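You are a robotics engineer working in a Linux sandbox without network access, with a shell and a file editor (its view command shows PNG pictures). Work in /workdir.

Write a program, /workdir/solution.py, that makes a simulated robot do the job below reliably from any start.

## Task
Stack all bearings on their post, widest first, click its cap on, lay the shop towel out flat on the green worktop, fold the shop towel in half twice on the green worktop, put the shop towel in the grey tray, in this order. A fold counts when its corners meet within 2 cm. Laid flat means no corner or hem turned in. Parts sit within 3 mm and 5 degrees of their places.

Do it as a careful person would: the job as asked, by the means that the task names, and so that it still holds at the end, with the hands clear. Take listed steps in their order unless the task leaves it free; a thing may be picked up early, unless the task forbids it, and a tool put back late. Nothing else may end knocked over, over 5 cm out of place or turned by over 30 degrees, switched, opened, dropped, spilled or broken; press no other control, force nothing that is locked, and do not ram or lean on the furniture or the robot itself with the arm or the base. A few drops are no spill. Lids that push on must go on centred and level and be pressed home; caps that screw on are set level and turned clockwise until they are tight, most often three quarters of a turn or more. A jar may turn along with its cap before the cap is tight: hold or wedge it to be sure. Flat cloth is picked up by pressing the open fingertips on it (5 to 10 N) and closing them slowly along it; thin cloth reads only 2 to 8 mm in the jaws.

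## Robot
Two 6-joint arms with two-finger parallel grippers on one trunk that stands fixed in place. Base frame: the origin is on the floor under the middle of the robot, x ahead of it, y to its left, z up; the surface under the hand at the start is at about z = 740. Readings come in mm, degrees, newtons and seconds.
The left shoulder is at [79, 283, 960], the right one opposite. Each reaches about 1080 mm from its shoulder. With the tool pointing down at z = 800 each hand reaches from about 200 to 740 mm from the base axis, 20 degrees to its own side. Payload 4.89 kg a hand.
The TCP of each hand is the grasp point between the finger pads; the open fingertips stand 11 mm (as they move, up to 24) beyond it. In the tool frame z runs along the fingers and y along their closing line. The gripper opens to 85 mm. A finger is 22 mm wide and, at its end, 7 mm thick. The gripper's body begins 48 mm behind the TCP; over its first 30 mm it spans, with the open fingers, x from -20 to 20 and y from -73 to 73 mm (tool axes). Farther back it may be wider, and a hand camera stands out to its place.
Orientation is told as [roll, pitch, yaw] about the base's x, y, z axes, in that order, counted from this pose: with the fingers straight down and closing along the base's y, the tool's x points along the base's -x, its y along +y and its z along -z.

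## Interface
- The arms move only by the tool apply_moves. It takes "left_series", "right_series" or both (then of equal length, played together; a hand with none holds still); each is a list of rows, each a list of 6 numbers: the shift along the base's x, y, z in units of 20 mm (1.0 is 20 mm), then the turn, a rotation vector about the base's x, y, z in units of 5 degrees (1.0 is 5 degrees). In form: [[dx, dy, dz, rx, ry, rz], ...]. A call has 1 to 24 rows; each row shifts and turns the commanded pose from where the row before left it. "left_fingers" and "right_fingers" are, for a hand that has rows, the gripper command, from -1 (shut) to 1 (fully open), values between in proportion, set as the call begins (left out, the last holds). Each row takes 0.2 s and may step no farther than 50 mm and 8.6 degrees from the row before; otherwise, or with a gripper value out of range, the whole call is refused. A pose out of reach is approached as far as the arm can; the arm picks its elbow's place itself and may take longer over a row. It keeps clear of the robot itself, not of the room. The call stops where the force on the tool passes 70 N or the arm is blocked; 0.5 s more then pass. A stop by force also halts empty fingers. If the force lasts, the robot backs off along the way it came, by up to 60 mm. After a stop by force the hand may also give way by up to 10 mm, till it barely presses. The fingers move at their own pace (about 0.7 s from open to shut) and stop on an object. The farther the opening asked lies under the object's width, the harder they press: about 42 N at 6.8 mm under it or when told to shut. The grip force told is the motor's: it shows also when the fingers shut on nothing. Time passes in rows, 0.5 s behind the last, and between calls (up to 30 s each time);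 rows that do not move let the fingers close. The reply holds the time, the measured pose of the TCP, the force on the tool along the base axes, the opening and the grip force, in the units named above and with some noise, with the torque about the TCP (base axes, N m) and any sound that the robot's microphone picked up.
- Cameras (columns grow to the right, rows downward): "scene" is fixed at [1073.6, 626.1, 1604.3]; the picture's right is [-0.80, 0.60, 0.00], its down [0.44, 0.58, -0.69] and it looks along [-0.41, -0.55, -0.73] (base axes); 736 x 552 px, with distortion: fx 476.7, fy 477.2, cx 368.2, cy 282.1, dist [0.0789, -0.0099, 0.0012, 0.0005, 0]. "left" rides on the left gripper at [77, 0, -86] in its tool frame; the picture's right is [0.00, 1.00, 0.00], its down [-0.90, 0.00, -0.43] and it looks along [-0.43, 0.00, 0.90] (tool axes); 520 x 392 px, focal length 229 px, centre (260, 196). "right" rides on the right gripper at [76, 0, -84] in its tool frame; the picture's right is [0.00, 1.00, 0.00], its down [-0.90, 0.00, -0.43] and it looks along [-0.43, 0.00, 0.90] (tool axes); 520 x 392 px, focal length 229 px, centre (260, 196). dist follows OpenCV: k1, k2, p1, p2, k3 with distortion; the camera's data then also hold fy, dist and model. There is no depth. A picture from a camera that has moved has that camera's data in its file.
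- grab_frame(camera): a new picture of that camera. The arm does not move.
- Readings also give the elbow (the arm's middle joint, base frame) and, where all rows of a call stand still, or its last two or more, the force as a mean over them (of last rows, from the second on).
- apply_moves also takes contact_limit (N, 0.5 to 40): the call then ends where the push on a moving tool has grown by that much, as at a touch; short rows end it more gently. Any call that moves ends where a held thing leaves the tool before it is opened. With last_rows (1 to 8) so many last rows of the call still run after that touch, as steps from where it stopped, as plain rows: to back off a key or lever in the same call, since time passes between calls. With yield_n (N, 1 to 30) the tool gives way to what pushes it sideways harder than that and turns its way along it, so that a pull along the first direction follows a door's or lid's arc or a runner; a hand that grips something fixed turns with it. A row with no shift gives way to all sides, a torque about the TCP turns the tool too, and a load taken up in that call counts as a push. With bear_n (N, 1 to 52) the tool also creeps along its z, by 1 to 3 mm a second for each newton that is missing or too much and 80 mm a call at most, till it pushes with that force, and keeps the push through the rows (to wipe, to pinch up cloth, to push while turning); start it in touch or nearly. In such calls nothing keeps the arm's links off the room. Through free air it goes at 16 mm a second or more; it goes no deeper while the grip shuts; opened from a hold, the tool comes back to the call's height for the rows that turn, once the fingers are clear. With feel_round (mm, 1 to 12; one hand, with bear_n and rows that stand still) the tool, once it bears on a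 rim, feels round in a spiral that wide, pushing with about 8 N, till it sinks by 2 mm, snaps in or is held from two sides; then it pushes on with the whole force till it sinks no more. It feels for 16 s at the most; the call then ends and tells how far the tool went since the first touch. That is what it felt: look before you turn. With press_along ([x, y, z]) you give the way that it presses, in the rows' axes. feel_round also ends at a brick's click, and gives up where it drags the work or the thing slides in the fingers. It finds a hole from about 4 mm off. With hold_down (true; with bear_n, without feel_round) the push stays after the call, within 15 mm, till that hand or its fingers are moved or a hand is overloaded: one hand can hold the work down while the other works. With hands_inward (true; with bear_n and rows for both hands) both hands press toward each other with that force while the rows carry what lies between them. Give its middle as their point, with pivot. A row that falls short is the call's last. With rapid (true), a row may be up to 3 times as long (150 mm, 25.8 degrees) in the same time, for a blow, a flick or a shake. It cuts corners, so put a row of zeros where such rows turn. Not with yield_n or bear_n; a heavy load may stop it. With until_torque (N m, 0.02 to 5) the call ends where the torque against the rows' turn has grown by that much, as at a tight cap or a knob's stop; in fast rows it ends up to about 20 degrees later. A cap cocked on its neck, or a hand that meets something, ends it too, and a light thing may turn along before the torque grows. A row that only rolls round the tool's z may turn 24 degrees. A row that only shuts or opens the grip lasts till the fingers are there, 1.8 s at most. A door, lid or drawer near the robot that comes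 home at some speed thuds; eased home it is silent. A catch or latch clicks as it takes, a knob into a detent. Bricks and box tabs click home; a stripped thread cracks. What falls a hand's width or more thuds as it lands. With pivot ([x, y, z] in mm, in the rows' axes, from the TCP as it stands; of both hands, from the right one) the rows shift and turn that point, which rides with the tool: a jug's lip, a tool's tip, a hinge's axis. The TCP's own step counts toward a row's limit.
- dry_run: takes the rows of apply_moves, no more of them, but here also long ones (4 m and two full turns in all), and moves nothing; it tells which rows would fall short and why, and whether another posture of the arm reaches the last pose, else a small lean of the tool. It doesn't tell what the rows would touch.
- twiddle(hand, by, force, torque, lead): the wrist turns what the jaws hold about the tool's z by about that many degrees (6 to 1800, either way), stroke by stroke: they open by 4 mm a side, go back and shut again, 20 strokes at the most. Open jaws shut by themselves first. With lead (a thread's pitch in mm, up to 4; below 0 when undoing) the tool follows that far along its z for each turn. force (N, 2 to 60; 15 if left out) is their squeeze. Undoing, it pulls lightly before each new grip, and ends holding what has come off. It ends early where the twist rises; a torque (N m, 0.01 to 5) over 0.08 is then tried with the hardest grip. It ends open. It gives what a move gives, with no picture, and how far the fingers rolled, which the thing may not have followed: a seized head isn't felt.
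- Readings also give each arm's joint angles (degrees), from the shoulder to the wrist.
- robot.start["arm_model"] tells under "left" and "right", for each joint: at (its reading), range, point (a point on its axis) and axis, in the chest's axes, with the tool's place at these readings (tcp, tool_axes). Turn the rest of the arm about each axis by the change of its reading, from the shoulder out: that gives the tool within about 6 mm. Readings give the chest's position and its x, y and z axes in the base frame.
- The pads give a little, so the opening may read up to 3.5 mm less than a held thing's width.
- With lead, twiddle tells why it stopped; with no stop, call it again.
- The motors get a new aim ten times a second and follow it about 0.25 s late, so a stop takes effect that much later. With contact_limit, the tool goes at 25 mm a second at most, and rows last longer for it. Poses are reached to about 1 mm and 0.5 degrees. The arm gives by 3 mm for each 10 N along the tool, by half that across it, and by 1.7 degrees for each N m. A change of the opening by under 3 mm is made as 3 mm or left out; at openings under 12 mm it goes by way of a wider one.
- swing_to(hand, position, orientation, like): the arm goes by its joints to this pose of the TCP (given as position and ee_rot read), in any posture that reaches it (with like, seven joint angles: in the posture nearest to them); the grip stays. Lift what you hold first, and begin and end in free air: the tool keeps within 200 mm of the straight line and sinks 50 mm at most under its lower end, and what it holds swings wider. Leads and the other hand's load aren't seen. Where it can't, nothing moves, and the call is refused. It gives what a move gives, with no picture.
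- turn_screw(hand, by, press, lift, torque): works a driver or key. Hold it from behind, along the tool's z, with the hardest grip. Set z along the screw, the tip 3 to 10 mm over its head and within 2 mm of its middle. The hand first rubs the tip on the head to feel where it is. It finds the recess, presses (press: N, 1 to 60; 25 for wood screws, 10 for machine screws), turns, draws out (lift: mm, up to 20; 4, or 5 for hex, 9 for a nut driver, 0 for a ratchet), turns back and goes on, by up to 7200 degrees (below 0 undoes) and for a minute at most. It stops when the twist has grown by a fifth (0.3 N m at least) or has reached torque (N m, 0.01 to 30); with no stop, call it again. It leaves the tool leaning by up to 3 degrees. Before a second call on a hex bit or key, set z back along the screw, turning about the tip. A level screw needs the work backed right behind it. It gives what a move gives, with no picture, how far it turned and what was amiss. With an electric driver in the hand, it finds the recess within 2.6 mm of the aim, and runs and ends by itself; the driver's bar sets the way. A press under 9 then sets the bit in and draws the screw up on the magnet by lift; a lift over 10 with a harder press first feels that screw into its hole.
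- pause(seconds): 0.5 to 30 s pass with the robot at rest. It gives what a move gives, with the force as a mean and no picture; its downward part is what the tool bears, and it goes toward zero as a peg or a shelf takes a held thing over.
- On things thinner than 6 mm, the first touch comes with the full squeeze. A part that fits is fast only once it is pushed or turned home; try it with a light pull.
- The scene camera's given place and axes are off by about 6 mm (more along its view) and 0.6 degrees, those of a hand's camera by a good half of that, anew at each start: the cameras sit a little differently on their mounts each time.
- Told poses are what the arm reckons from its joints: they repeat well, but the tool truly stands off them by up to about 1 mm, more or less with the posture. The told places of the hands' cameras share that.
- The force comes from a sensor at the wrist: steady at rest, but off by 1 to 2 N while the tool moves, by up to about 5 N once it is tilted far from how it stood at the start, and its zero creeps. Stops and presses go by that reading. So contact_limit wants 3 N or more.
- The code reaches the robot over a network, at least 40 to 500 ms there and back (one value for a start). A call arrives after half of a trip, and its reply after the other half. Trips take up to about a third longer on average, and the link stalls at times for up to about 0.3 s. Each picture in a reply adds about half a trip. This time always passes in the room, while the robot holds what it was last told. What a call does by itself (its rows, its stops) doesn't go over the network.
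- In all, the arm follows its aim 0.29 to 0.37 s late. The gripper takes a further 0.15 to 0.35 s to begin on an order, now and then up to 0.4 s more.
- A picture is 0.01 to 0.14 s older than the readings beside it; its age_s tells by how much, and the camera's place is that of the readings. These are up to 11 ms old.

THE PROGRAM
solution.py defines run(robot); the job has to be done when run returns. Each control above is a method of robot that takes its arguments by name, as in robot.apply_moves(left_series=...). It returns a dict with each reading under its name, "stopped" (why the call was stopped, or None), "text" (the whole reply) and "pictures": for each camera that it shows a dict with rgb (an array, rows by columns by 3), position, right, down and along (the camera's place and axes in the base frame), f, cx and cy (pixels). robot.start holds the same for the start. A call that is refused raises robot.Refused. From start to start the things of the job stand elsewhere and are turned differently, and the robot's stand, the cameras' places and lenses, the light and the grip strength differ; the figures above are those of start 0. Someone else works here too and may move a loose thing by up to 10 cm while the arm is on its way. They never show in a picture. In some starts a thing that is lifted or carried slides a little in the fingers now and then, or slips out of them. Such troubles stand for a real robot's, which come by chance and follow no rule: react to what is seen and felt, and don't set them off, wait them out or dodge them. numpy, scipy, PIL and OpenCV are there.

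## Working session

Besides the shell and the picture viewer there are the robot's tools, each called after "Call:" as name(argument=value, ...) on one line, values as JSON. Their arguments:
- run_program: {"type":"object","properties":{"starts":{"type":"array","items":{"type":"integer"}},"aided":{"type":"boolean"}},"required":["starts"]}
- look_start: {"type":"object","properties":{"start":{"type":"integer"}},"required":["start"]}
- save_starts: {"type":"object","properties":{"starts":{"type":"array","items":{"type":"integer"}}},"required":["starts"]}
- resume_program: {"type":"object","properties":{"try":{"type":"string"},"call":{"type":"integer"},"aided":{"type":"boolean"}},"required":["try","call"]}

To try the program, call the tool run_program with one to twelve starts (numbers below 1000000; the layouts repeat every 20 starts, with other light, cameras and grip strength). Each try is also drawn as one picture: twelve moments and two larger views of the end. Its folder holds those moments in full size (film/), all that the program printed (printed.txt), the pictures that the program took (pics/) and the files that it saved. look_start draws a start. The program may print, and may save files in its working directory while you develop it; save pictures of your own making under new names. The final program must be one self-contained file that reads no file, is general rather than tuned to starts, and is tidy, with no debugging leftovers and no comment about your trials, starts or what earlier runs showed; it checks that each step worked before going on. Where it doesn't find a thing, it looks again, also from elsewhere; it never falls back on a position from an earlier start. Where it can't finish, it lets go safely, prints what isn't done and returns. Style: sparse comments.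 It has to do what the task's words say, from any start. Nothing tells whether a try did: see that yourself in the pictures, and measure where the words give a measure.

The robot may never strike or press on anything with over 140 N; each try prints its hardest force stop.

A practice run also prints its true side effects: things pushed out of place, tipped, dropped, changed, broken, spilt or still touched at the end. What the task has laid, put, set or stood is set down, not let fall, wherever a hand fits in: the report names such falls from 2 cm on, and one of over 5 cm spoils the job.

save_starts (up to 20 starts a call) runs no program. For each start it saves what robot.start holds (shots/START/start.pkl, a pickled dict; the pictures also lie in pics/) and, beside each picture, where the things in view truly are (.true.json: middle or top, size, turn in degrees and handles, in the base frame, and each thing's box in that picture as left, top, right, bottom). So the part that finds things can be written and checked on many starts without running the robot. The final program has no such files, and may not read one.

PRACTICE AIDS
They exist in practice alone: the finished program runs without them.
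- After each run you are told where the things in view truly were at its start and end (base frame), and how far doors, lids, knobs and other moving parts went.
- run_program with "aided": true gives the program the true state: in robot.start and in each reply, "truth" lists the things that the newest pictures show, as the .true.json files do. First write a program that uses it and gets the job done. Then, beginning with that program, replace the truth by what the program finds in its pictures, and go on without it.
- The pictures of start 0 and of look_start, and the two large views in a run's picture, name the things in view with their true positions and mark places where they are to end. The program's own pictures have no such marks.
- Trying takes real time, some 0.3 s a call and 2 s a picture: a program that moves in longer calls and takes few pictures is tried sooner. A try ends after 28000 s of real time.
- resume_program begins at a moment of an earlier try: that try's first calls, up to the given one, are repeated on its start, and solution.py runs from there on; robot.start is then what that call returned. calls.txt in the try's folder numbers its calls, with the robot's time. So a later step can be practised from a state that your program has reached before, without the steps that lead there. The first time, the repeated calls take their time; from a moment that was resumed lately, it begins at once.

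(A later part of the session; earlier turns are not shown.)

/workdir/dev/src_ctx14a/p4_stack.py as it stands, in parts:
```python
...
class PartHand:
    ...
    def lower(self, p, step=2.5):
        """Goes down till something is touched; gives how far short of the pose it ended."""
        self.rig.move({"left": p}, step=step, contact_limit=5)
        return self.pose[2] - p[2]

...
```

View /workdir/pics/m_lifted.png

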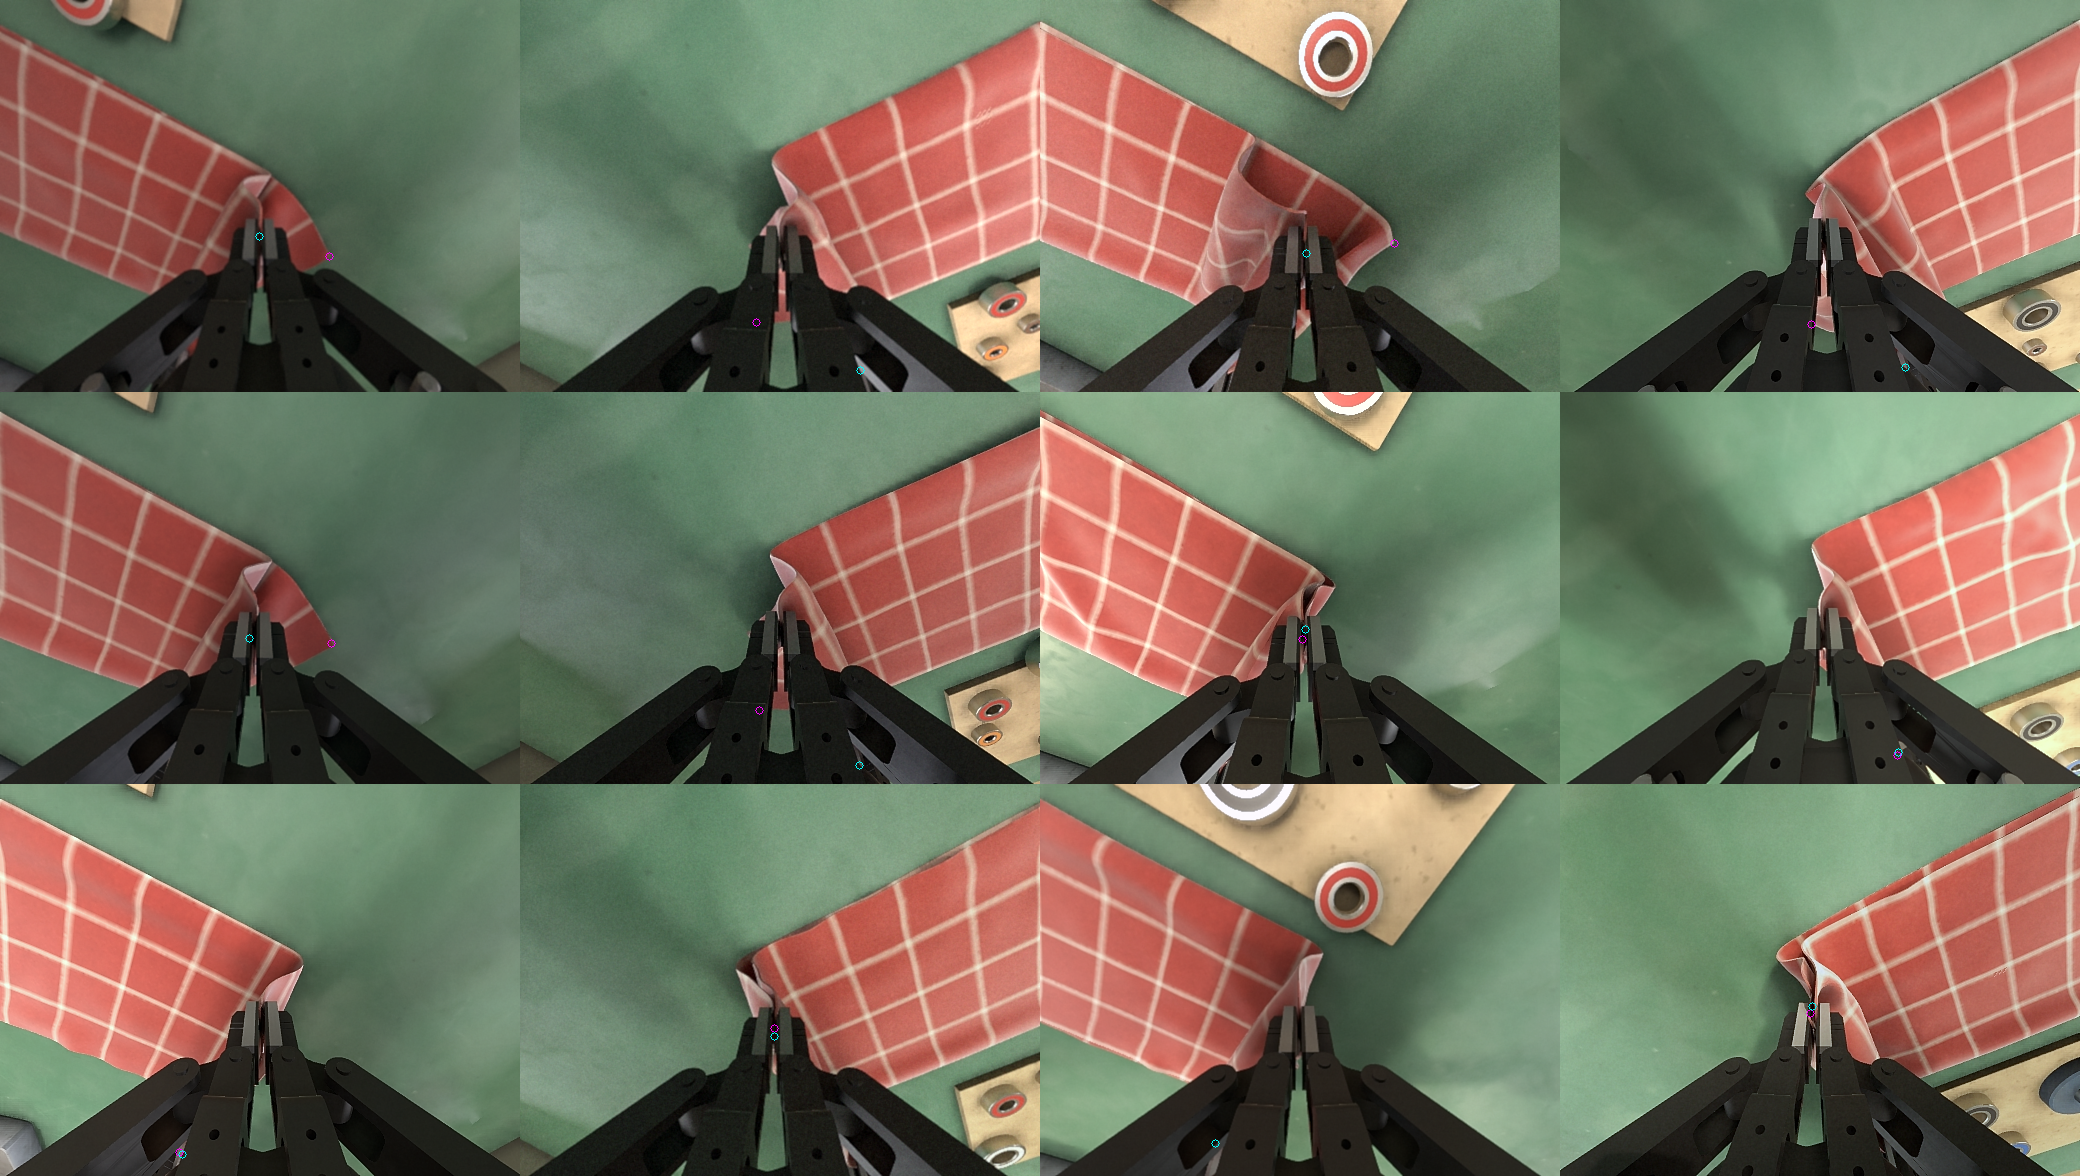

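View /workdir/pics/m.png

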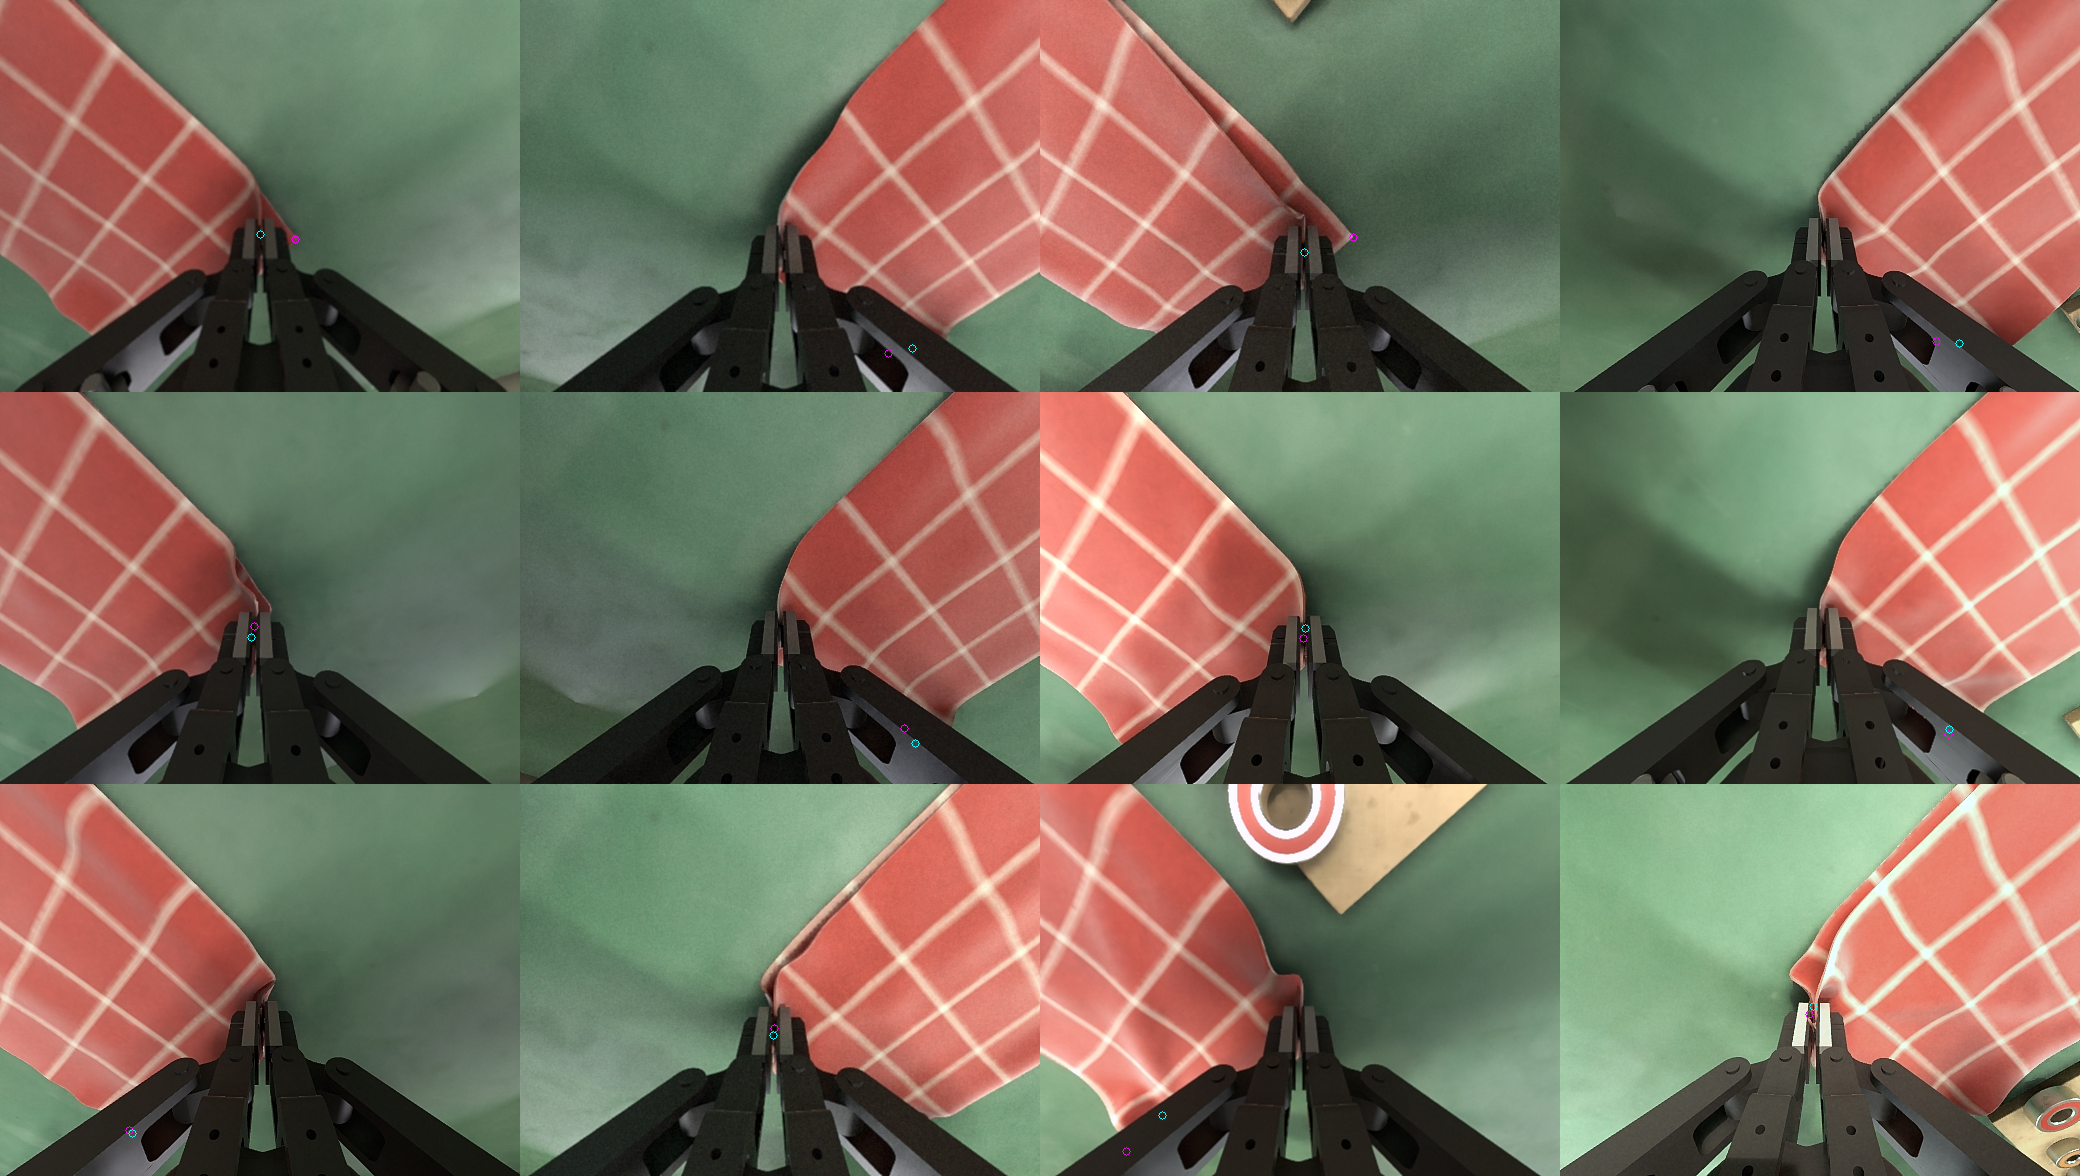

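```bash
cd /workdir && awk '/^fold 1/{f=1} f{print} /^HALF/{f=0}' runs/036_start84/log.txt | cut -c1-280 | sed 's/      mv //; s/contact_limit/cl/'; echo; echo ==== 82;  awk '/^survey 2/{f=1} f{print} /^survey 3/{f=0}' runs/036_start82/log.txt | cut -c1-280 | sed 's/      mv //; s/contact_limit/cl/'
```

```text
fold 1 [(133, 20), (43, 20)]
153.2 9 {'l': 38, 'r': 38}  |l [822.1  77.8 913.5   0.9   0.  133.1] F[-0.5  0.   0.1] o38.4/0 |r [ 814.1 -295.   913.9    1.1    0.    43.3] F[-1.   0.   0.1] o38.4/0 
   TRUE seen [[826, -301, 741], [431, -292, 741], [444, 99, 742], [826, 76, 760]] 1.0 760.0
   seen (array([833.,  89.]), array([-0.5, -2.5]), 5, array([821.8,  77.5, 889.5]), 38.4) (array([ 824.5, -306. ]), array([-0.5, -2.5]), 6, array([ 813.8, -294.7,  889.9]), 38.4) [-0.5  0.   0.1]
157.8 4 {'l': 38, 'r': 38}  |l [822.9  82.  791.3   0.8   0.1 133. ] F[-0.7 -0.4  0.3] o38.1/0 |r [ 814.  -297.7  790.4    0.7   -0.1   43.3] F[-0.2 -0.1  0.2] o38.4/0 
159.8 3  {'cl': 14} |l [822.8  81.  767.9   0.8   0.1 133. ] F[-0.1  0.3  0.4] o38.1/0 |r [ 814.9 -298.5  768.4    0.7   -0.1   43.3] F[-0.9 -0.2 -0.3] o38.4/0 
162.1 6  {'bear_n': 8} |l [823.   81.2 764.2   0.8   0.  133.4] F[-1.1  0.9  6. ] o38.7/1 |r [ 814.7 -298.3  764.     0.8   -0.2   43.3] F[-1.1 -0.4  5.8] o38.7/1 
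164.2 2 {'l': 30, 'r': 30} {'bear_n': 8} |l [819.2  77.5 764.8   0.9   0.1 133.4] F[-0.1  0.2  8.9] o30.4/0 |r [ 812.2 -294.9  764.7    0.8    0.3   43.4] F[-2.9 -1.8  8.9] o30.4/0 
166.4 2 {'l': 21, 'r': 21} {'bear_n': 8} |l [817.3  75.8 765.7   1.    0.3 133. ] F[ 1.4 -1.   9.4] o21.6/0 |r [ 809.2 -291.6  765.3    0.9    0.1   43.4] F[-0.5 -0.9  8.7] o21.1/0 
168.6 2 {'l': 13, 'r': 13} {'bear_n': 8} |l [813.7  72.7 765.6   1.4  -0.4 133.1] F[ 2.2 -1.3  7.2] o12.8/0 |r [ 806.6 -289.1  765.9    1.2    0.1   43.5] F[ 0.3 -1.6  8.9] o11.2/0 
170.9 3 {'l': 0, 'r': 0} {'bear_n': 8} |l [810.6  69.8 765.6   1.5   0.  133.2] F[1.8 0.7 8.1] o1.6/24 |r [ 803.3 -285.8  765.6    1.5   -0.2   43.2] F[ 1.6 -2.4  8.6] o1.3/2 
172.4 2 {'l': 0, 'r': 0}  |l [809.6  70.4 775.5   1.6  -0.2 133.2] F[-0.1 -0.2 -0.4] o1.6/24 |r [ 801.9 -284.3  775.     1.8   -0.1   43.2] F[-0.3 -0.5 -0.5] o1.3/2 
   TRUE pinched [[805, -280, 751], [431, -292, 741], [444, 99, 742], [813, 67, 772]] 0.98 772.0
   tips [809.1  70.  751.5] [ 801.4 -283.7  751. ] 1.6 1.3 [-0.1 -0.2 -0.4]
176.5 6   |l [741.7  72.8 839.    1.4   0.  115.1] F[-0.1 -0.7 -0.6] o1.6/24 |r [ 733.8 -282.   838.3    1.7   -0.1   61. ] F[-0.2 -0.4 -0.5] o1.3/1 
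   TRUE lifted [[736, -278, 814], [431, -292, 741], [444, 99, 743], [744, 68, 835]] 0.87 835.0
183.1 19   |l [537.   85.4 816.6 -11.9   0.1  42.4] F[ 0.8  0.8 -1.4] o1.6/24 |r [ 526.2 -278.1  816.5  -12.    -0.1  132.6] F[-1.1 -0.1  0.6] o0.8/0 
   TRUE seen [[770, -177, 741], [437, -293, 741], [436, 101, 743], [534, 82, 812]] 0.66 812.0
   seen (array([440.6, 104.4]), array([-5.5, -3.5]), 5, array([540.3,  81.7, 793.1]), 1.6) (array([ 428.5, -289.6]), array([ nan, -1.5]), 3, array([ 529.8, -274.7,  793. ]), 0.8) [ 0.8  0.8 -1.4]
187.1 6   |l [461.   91.3 783.3 -20.3   0.   42.2] F[ 1.4  1.8 -2.2] o1.6/24 |r [ 450.6 -277.6  783.9  -19.9    0.1  132.5] F[-1.3 -0.1  0.8] o0.8/0 
   short left [-4.  0.] held 36.17 end 19.0 short 22.0 tip [431.1 104.7] [466.6  85.1 760.8] 1.6
   short right [17.5 -4. ] held 15.18 end -7.0 short -4.0 tip [ 440.3 -294.2] [ 456.6 -272.1  761.3] 0.8
   TRUE landing [[702, -169, 741], [438, -293, 741], [431, 102, 743], [459, 87, 780]] 0.55 780.0
   TRUE landed [[702, -169, 741], [438, -293, 741], [431, 102, 743], [459, 87, 780]] 0.55 780.0
191.8 3 {'l': 24, 'r': 24}  |l [461.1  91.3 783.4 -20.3   0.   42.2] F[ 1.3  1.8 -2.2] o24.0/0 |r [ 450.6 -277.7  783.9  -19.8    0.   132.5] F[-1.2 -0.1  0.9] o23.7/0 
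193.5 3   |l [453.3 100.  815.6 -20.3   0.   42.2] F[ 1.3  1.5 -3.1] o23.7/0 |r [ 441.7 -285.8  816.3  -19.9    0.   132.5] F[-2.   0.   0.2] o23.7/0 
195.2 3   |l [452.7 100.  914.6  -0.2  -0.3  42.2] F[-0.7 -0.4 -0.7] o23.7/0 |r [ 441.9 -286.1  914.5   -0.2    0.2  132.8] F[-0.4 -0.1 -0.7] o23.7/0 
   TRUE released [[702, -168, 741], [438, -293, 741], [430, 102, 741], [444, 94, 746]] 0.55 774.0
GAPS released [ 17. 292. 368. 383. 387. 395.] 0.55
198.7 9 {'l': 85, 'r': 85}  |l [ 430.5  470.5 1049.4   -0.1    0.1   -0. ] F[-0.5 -0.2 -0.1] o85.1/0 |r [ 561.5  -99.9 1090.2   -0.1    7.8   -0.4] F[ 0.2 -0.9 -0.8] o84.8/0 
200.9 3 {'l': 85, 'r': 85}  |l [ 430.2  469.7 1050.3    0.1    0.2    0. ] F[-0.1 -0.5 -0.7] o85.1/0 |r [ 760.  -101.8 1070.1    0.2    5.3    0.3] F[-0.2  0.  -0.2] o84.8/0 
   tray [ 536.6 -504.3   80.5] 18.22 [ 536.4 -505.9] 18.29 [ 536.4 -505.9] 18.29 False
   TRUE survey [[702, -168, 741], [438, -293, 741], [430, 102, 741], [444, 94, 746]] 0.55 774.0
survey 4 200.9 0.54 0.79 [397. 265. 405. 192.] [3.5 5.6 inf 0. ] [563.3 -87.1] 2.1 8.37
HALF False -90

==== 82
survey 2 93.0 0.84 0.88 [392. 395. 338. 346.] [ 8.1 11.2  8.   4.8] [ 640.5 -104.8] 0.0 15.9
spread [(array([459.,  74.]), 1, 0.81), (array([ 499., -284.]), 0, 0.94)] [  98. -144.] True
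97.3 9 {'l': 44, 'r': 44}  |l [ 459.6   75.2  914.5    0.6    0.3 -135.9] F[-0.5  0.7 -0.4] o43.5/0 |r [ 499.5 -283.8  914.7    0.7    0.   -14.8] F[-0.2 -0.3 -0.3] o43.5/0 
99.8 4 {'l': 44, 'r': 44}  |l [ 458.3   72.7  789.2    0.7   -0.1 -135.9] F[-0.2  0.   0. ] o43.5/0 |r [ 499.1 -283.5  791.1    0.4   -0.1  -14.9] F[-0.4  0.   6.6] o43.9/0 
101.1 3  {'cl': 14} |l [ 458.2   73.   783.9    0.7   -0.1 -135.9] F[ 0.1  0.  -0.6] o43.5/0 |r [ 499.2 -283.4  791.     0.1   -0.2  -14.9] F[-0.2 -1.5  3.2] o43.9/1 stopped in row 2 (right hand): the force on the tool changed by as much as was asked; the comm
103.0 6  {'bear_n': 8} |l [ 458.    73.3  767.4    0.6   -0.1 -135.9] F[-0.1 -0.1  0.1] o43.5/0 |r [ 499.3 -283.3  790.9    0.1   -0.2  -15. ] F[-1.5 -0.8  7. ] o44.5/1 
   taut 0.0 []
104.6 4   |l [ 458.5   73.6  914.1    0.7   -0.1 -135.9] F[-0.2 -0.2 -0.4] o43.5/0 |r [ 499.2 -283.4  911.6    0.5   -0.2  -14.9] F[-0.6 -0.7  0.3] o43.9/0 
107.2 9 {'l': 85, 'r': 85}  |l [ 430.   469.2 1049.9   -0.6   -0.1    0.1] F[ 0.1  0.  -0.2] o85.3/0 |r [ 554.7  -89.6 1089.8    0.1    8.1   -0.1] F[-0.6 -0.2  0.2] o85.3/0 
108.9 3 {'l': 85, 'r': 85}  |l [ 429.8  470.1 1049.7    0.2    0.     0. ] F[-0.1  0.4 -0.6] o85.3/0 |r [ 760.5  -91.3 1069.8   -0.1    5.5   -0.1] F[ 0.1 -0.5 -0.6] o85.3/0 
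   tray [ 513.3 -454.3   82.5] 18.5 [ 513.9 -456.1] 18.92 [ 513.9 -456.1] 18.92 False
   TRUE survey [[835, 73, 747], [818, -206, 741], [494, -294, 750], [453, 81, 752]] 0.85 772.0
survey 3 108.9 0.84 0.88 [393. 393. 338. 345.] [7.9 9.2 7.2 4.5] [ 640.5 -104.3] 0.0 15.92
```

```bash
cd /workdir && cat dev/mont.py; python dev/mont.py 5 0.55 runs/036_start75/cloth_0[0-8].jpg runs/036_start82/cloth_02.jpg runs/036_start79/cloth_0[0-8].jpg runs/036_start82/cloth_06.jpg
```

```text
import sys,cv2,numpy as np,os
def mont(ims,cols,out,scale=1,labels=None):
    ims=[cv2.resize(i,None,fx=scale,fy=scale,interpolation=cv2.INTER_CUBIC if scale>1 else cv2.INTER_AREA) for i in ims]
    h=max(i.shape[0] for i in ims); w=max(i.shape[1] for i in ims)
    rows=(len(ims)+cols-1)//cols
    M=np.zeros((rows*h,cols*w,3),np.uint8)
    for k,i in enumerate(ims):
        if i.ndim==2: i=cv2.cvtColor(i,cv2.COLOR_GRAY2BGR)
        i=i.copy()
        if labels: cv2.putText(i,labels[k],(4,16),0,0.5,(0,255,255),1,cv2.LINE_AA)
        M[k//cols*h:k//cols*h+i.shape[0],k%cols*w:k%cols*w+i.shape[1]]=i
    cv2.imwrite(out,M)
if __name__=='__main__':
    cols=int(sys.argv[1]); sc=float(sys.argv[2]); fs=sys.argv[3:]
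    mont([cv2.imread(f) for f in fs],cols,'/workdir/pics/m.png',sc,[os.path.basename(f)[:-4] for f in fs])
```

View /workdir/pics/m.png

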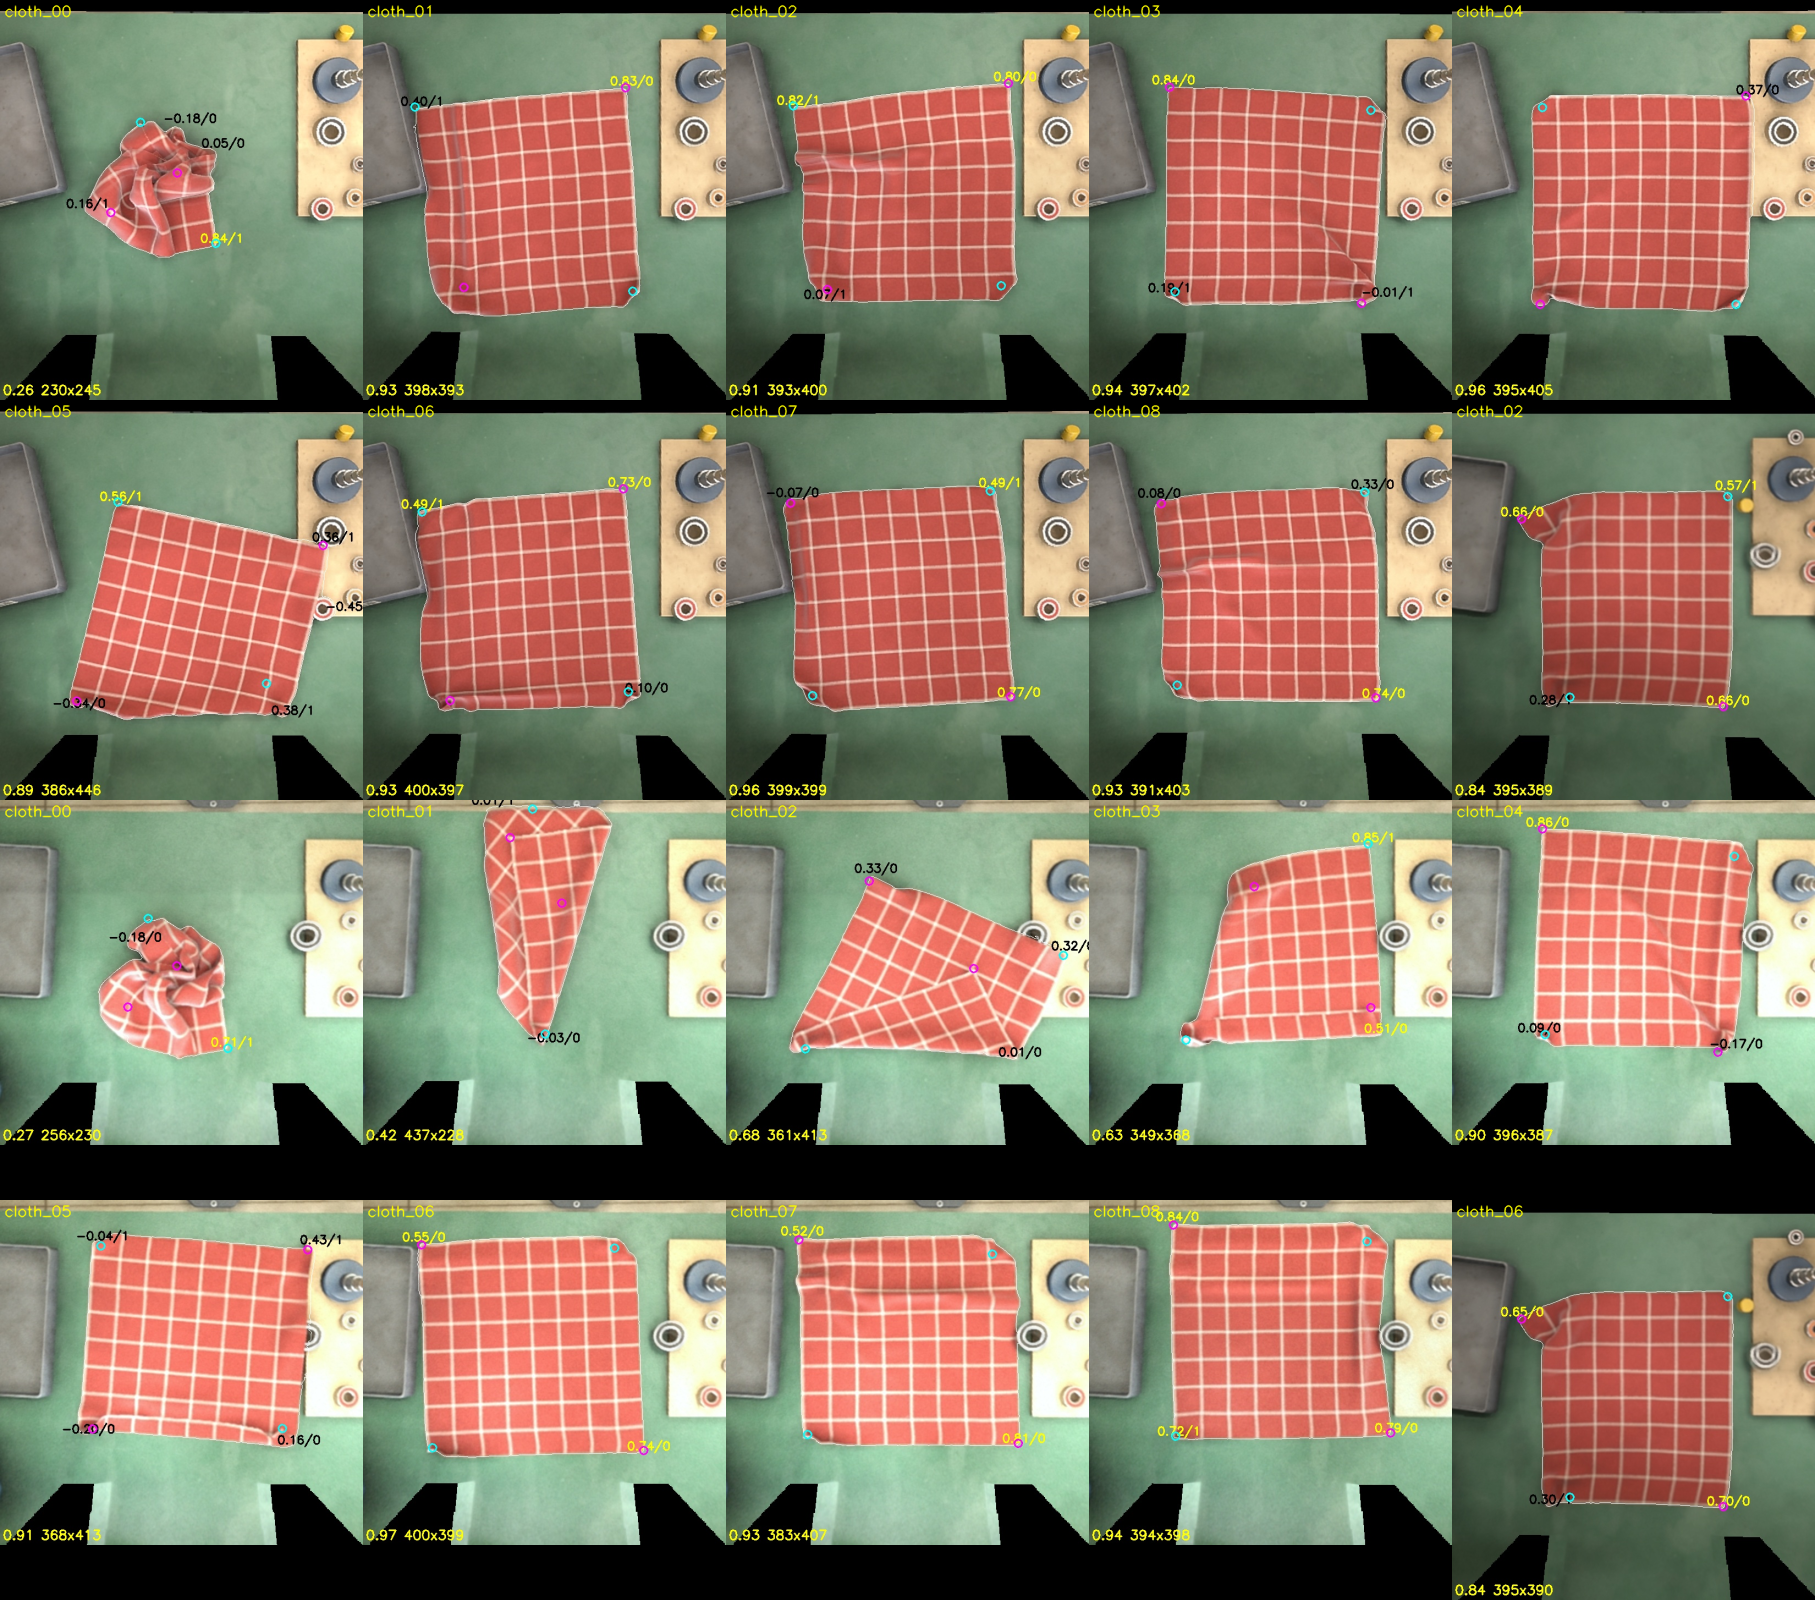

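```bash
cd /workdir && for s in 76 77 78 80 81 83 85 86; do echo "=== $s"; awk '/^fold 1/{f=1} f&&/short|TRUE (seen|pinched|landed|released|ironed)|tips/{print} /^HALF/{f=0}' runs/036_start$s/log.txt | cut -c1-150; done
```

```text
=== 76
   TRUE seen [[830, -255, 741], [436, -240, 741], [457, 155, 741], [846, 130, 759]] 0.99 759.0
   TRUE pinched [[809, -232, 750], [439, -241, 741], [458, 154, 741], [833, 120, 775]] 0.98 775.0
   tips [831.1 120.3 753.5] [ 806.3 -234.3  750.4] 1.7 2.4 [ 0.  -0.6 -0.7]
   TRUE seen [[534, -226, 793], [438, -241, 741], [458, 154, 741], [553, 143, 814]] 0.56 814.0
   short left [-0.5  1.5] held 33.5 end 11.0 short 14.0 tip [458.5 154.3] [491.1 139.9 761.4] 1.7
   short right [ 1. -9.] held 31.54 end 3.0 short 6.0 tip [ 438.  -246.4] [ 470.8 -225.   761.7] 2.4
   short left [0. 0.] held 19.59 end -3.0 short 0.0 tip [458.5 154.3] [476.8 134.7 761.3] 1.7
   short right [-1.   0.5] held 26.3 end -2.0 short 1.0 tip [ 437.1 -245.8] [ 464.3 -229.6  761.5] 2.4
   TRUE landed [[462, -225, 762], [436, -241, 741], [458, 154, 741], [471, 140, 782]] 0.5 782.0
   TRUE released [[442, -241, 753], [436, -241, 741], [458, 154, 741], [454, 151, 742]] 0.51 755.0
   TRUE ironed [[437, -243, 747], [435, -240, 741], [459, 153, 741], [454, 150, 742]] 0.51 754.0
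=== 77
   TRUE seen [[441, -383, 744], [451, 6, 767], [828, 14, 746], [827, -368, 758]] 0.98 767.0
   TRUE pinched [[442, -382, 744], [455, 6, 768], [800, -2, 762], [811, -355, 771]] 0.96 771.0
   tips [802.3  -5.3 750.3] [ 809.6 -355.3  751.7] 2.0 2.0 [-0.1 -0.3 -0.1]
   TRUE seen [[442, -382, 744], [453, 7, 766], [542, 6, 805], [534, -372, 812]] 0.56 812.0
   short left [-13.   9.] held 45.47 end 13.0 short 16.0 tip [427.7   4.7] [473.1  -1.  761.7] 2.0
   short right [ 4.5 -2.5] held 28.99 end 4.0 short 7.0 tip [ 441.5 -386.7] [ 470.1 -368.6  762.1] 2.0
   short left [ 2.5 -2. ] held 25.85 end -7.0 short -4.0 tip [430.3   6.7] [456.2  -7.9 760.8] 2.0
   short right [-0.5  0. ] held 22.85 end -2.0 short 1.0 tip [ 441.  -386.7] [ 463.6 -373.3  761. ] 2.0
   TRUE landed [[442, -383, 744], [440, 6, 765], [459, -3, 772], [458, -377, 779]] 0.5 779.0
   TRUE released [[442, -383, 741], [435, 7, 763], [428, 0, 763], [444, -386, 742]] 0.5 763.0
   TRUE ironed [[442, -384, 741], [426, 10, 746], [421, 3, 746], [444, -387, 742]] 0.51 754.0
=== 78
   TRUE seen [[444, -349, 745], [437, 43, 741], [830, 49, 741], [833, -330, 750]] 1.0 750.0
   TRUE pinched [[444, -349, 745], [437, 43, 741], [808, 31, 750], [813, -315, 760]] 0.98 764.0
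   tips [809.6  28.8 750.7] [ 812.7 -315.2  749.9] 2.5 2.9 [ 0.4 -1.4 -0.4]
   TRUE seen [[442, -348, 747], [437, 43, 741], [539, 31, 793], [540, -331, 803]] 0.58 803.0
   short left [0.5 4. ] held 31.26 end 4.0 short 7.0 tip [437.5  41.4] [469.   27.3 762.2] 2.5
   short right [-9.5  8. ] held 42.81 end 11.0 short 14.0 tip [ 433.  -342.9] [ 475.5 -331.1  762.1] 2.9
   short left [0. 0.] held 24.68 end -4.0 short -1.0 tip [437.5  41.4] [462.4  28.2 761.2] 2.5
   short right [ 0.  -0.5] held 29.26 end -1.0 short 2.0 tip [ 433.  -343.4] [ 461.9 -328.2  760.6] 2.9
   TRUE landed [[438, -347, 748], [437, 43, 741], [463, 28, 761], [458, -329, 771]] 0.5 771.0
   TRUE released [[438, -347, 744], [437, 43, 741], [440, 36, 754], [451, -339, 757]] 0.5 757.0
   TRUE ironed [[433, -350, 744], [436, 42, 741], [435, 38, 751], [436, -350, 749]] 0.5 751.0
=== 80
   TRUE seen [[846, -347, 744], [453, -367, 742], [445, 29, 741], [832, 33, 751]] 1.0 751.0
   TRUE pinched [[821, -326, 757], [455, -368, 742], [445, 29, 741], [813, 18, 758]] 0.98 760.0
   tips [813.6  17.6 749.6] [ 818.2 -328.8  750.9] 2.1 2.1 [ 0.   0.3 -0.3]
   TRUE seen [[549, -349, 800], [455, -368, 742], [445, 29, 741], [542, 23, 801]] 0.58 801.0
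   short left [ 2.5 -0.5] held 29.29 end 16.0 short 19.0 tip [443.6  27.3] [473.2  17.1 761.7] 1.5
   short right [0. 1.] held 32.92 end 12.0 short 15.0 tip [ 454.  -361.6] [ 486.6 -350.4  762. ] 2.1
   short left [0. 0.] held 10.7 end -1.0 short 2.0 tip [443.6  27.3] [454.6  16.8 761.6] 1.5
   short right [ 0.  -3.5] held 17.52 end -3.0 short 0.0 tip [ 454.2 -365.1] [ 471.3 -350.6  760.8] 2.1
   TRUE landed [[466, -349, 767], [454, -368, 742], [445, 29, 741], [453, 19, 769]] 0.5 769.0
   TRUE released [[454, -363, 750], [454, -368, 742], [445, 29, 741], [442, 23, 742]] 0.51 751.0
   TRUE ironed [[453, -365, 743], [453, -367, 741], [445, 28, 741], [442, 22, 742]] 0.51 751.0
=== 81
   TRUE seen [[830, -392, 748], [447, -387, 761], [439, 3, 741], [821, -16, 759]] 0.97 761.0
   TRUE pinched [[805, -375, 761], [450, -387, 761], [440, 3, 741], [811, -23, 772]] 0.96 772.0
   tips [808.3 -20.9 751. ] [ 807.4 -371.3  749.8] 1.6 1.9 [0.  0.  0.2]
   TRUE seen [[542, -384, 803], [450, -387, 761], [440, 3, 741], [530, -12, 814]] 0.55 814.0
   short left [ 4.5 -1. ] held 29.08 end 10.0 short 13.0 tip [439.1   3.4] [467.8 -15.5 761.4] 1.6
   short right [ 0. 11.] held 33.44 end 7.0 short 10.0 tip [ 440.8 -383.1] [ 474.1 -376.3  761.7] 1.9
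   short left [0. 0.] held 15.8 end 0.0 short 3.0 tip [439.1   3.4] [454.7  -9.4 761.2] 1.6
   short right [0.5 0. ] held 22.6 end -5.0 short -2.0 tip [ 441.3 -383.1] [ 463.7 -370.   760.9] 1.9
   short left [-0.5 -0.5] held 13.16 end -1.0 short 2.0 tip [438.6   3.9] [451.5  -9.1 761.3] 1.6
   short right [ 0.  -0.5] held 22.75 end -7.0 short -4.0 tip [ 441.3 -383.6] [ 463.9 -370.2  761. ] 1.9
   TRUE landed [[465, -376, 771], [448, -387, 761], [439, 3, 741], [445, -6, 781]] 0.5 781.0
   TRUE released [[435, -385, 754], [444, -391, 756], [439, 3, 741], [434, 3, 741]] 0.51 757.0
   TRUE ironed [[432, -388, 750], [442, -393, 751], [439, 2, 741], [434, 4, 741]] 0.5 757.0
=== 83
   TRUE seen [[439, -36, 741], [823, -45, 744], [824, -434, 741], [439, -426, 753]] 0.99 753.0
   TRUE pinched [[439, -36, 741], [806, -61, 757], [801, -412, 750], [439, -426, 753]] 0.98 762.0
   tips [803.7 -59.4 750.2] [ 799.5 -412.7  751.3] 2.3 2.3 [ 0.2 -0.2 -1.2]
   TRUE seen [[441, -36, 741], [535, -53, 801], [531, -413, 792], [439, -426, 753]] 0.56 805.0
   short left [1.5 0.5] held 30.99 end -6.0 short -3.0 tip [440.7 -36. ] [471.7 -54.7 760.7] 2.3
   short right [1.5 8. ] held 32.81 end 2.0 short 5.0 tip [ 436.  -425.2] [ 468.7 -413.8  761.5] 2.3
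   short left [ 0.  -0.5] held 30.18 end -5.0 short -2.0 tip [440.7 -35.5] [470.9 -50.8 761.6] 2.3
   short right [0. 0.] held 27.74 end -4.0 short -1.0 tip [ 436.  -425.2] [ 463.5 -409.2  761.1] 2.3
   TRUE landed [[440, -36, 741], [467, -51, 769], [461, -407, 761], [439, -426, 754]] 0.5 774.0
   TRUE released [[440, -36, 741], [443, -47, 751], [436, -421, 759], [437, -427, 753]] 0.5 759.0
   TRUE ironed [[439, -36, 741], [440, -40, 743], [432, -426, 753], [435, -427, 751]] 0.51 753.0
=== 85
   TRUE seen [[826, -298, 748], [437, -294, 745], [437, 99, 741], [830, 86, 754]] 1.0 754.0
   TRUE pinched [[806, -278, 766], [437, -294, 745], [438, 99, 741], [811, 73, 771]] 0.99 771.0
   tips [810.3  74.  752. ] [ 804.8 -279.2  751. ] 1.5 1.9 [ 0.  -0.1  0. ]
   TRUE seen [[533, -288, 809], [437, -294, 745], [438, 99, 741], [531, 89, 812]] 0.55 812.0
   short left [4.5 1. ] held 29.01 end 13.0 short 16.0 tip [440.7  98. ] [469.4  86.6 761.1] 1.5
   short right [-5.   1.5] held 37.5 end 11.0 short 14.0 tip [ 431.2 -292.7] [ 468.9 -283.3  761.2] 1.9
   short left [0. 0.] held 12.89 end -1.0 short 2.0 tip [440.7  98. ] [453.3  87.1 761.3] 1.5
   short right [0.5 0. ] held 23.14 end -3.0 short 0.0 tip [ 431.7 -292.7] [ 455.  -282.9  762. ] 2.3
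   TRUE landed [[451, -286, 777], [436, -294, 745], [437, 99, 741], [446, 91, 779]] 0.5 779.0
   TRUE released [[430, -293, 742], [436, -294, 741], [438, 99, 741], [436, 99, 747]] 0.51 756.0
   TRUE ironed [[430, -294, 742], [436, -294, 741], [438, 99, 741], [436, 99, 747]] 0.52 756.0
=== 86
   TRUE seen [[831, -401, 741], [438, -412, 743], [432, -18, 748], [820, -22, 757]] 1.0 757.0
   TRUE pinched [[809, -381, 750], [439, -413, 743], [432, -18, 748], [806, -36, 769]] 0.99 769.0
   tips [802.4 -32.7 750.8] [ 806.5 -381.5  750.5] 1.6 2.0 [-0.3 -0.1 -0.1]
   TRUE seen [[534, -395, 793], [439, -413, 743], [432, -18, 748], [525, -29, 810]] 0.57 810.0
   short left [-1.  1.] held 33.64 end 13.0 short 16.0 tip [429.7 -17.3] [463.3 -32.4 761.5] 1.6
   short right [ 3. -4.] held 31.59 end 7.0 short 10.0 tip [ 439.2 -416.3] [ 470.  -395.2  762. ] 2.0
   short left [0. 0.] held 17.31 end -2.0 short 1.0 tip [429.7 -17.3] [447.  -34.7 761.5] 1.6
   short right [-1.  0.] held 22.33 end -1.0 short 2.0 tip [ 438.2 -416.4] [ 459.8 -397.   761.7] 2.0
   TRUE landed [[458, -395, 762], [437, -414, 743], [432, -18, 748], [439, -33, 778]] 0.5 778.0
   TRUE released [[440, -409, 751], [436, -413, 741], [432, -17, 745], [425, -24, 744]] 0.51 757.0
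   TRUE ironed [[437, -412, 743], [437, -413, 741], [432, -19, 741], [425, -25, 741]] 0.51 757.0
```

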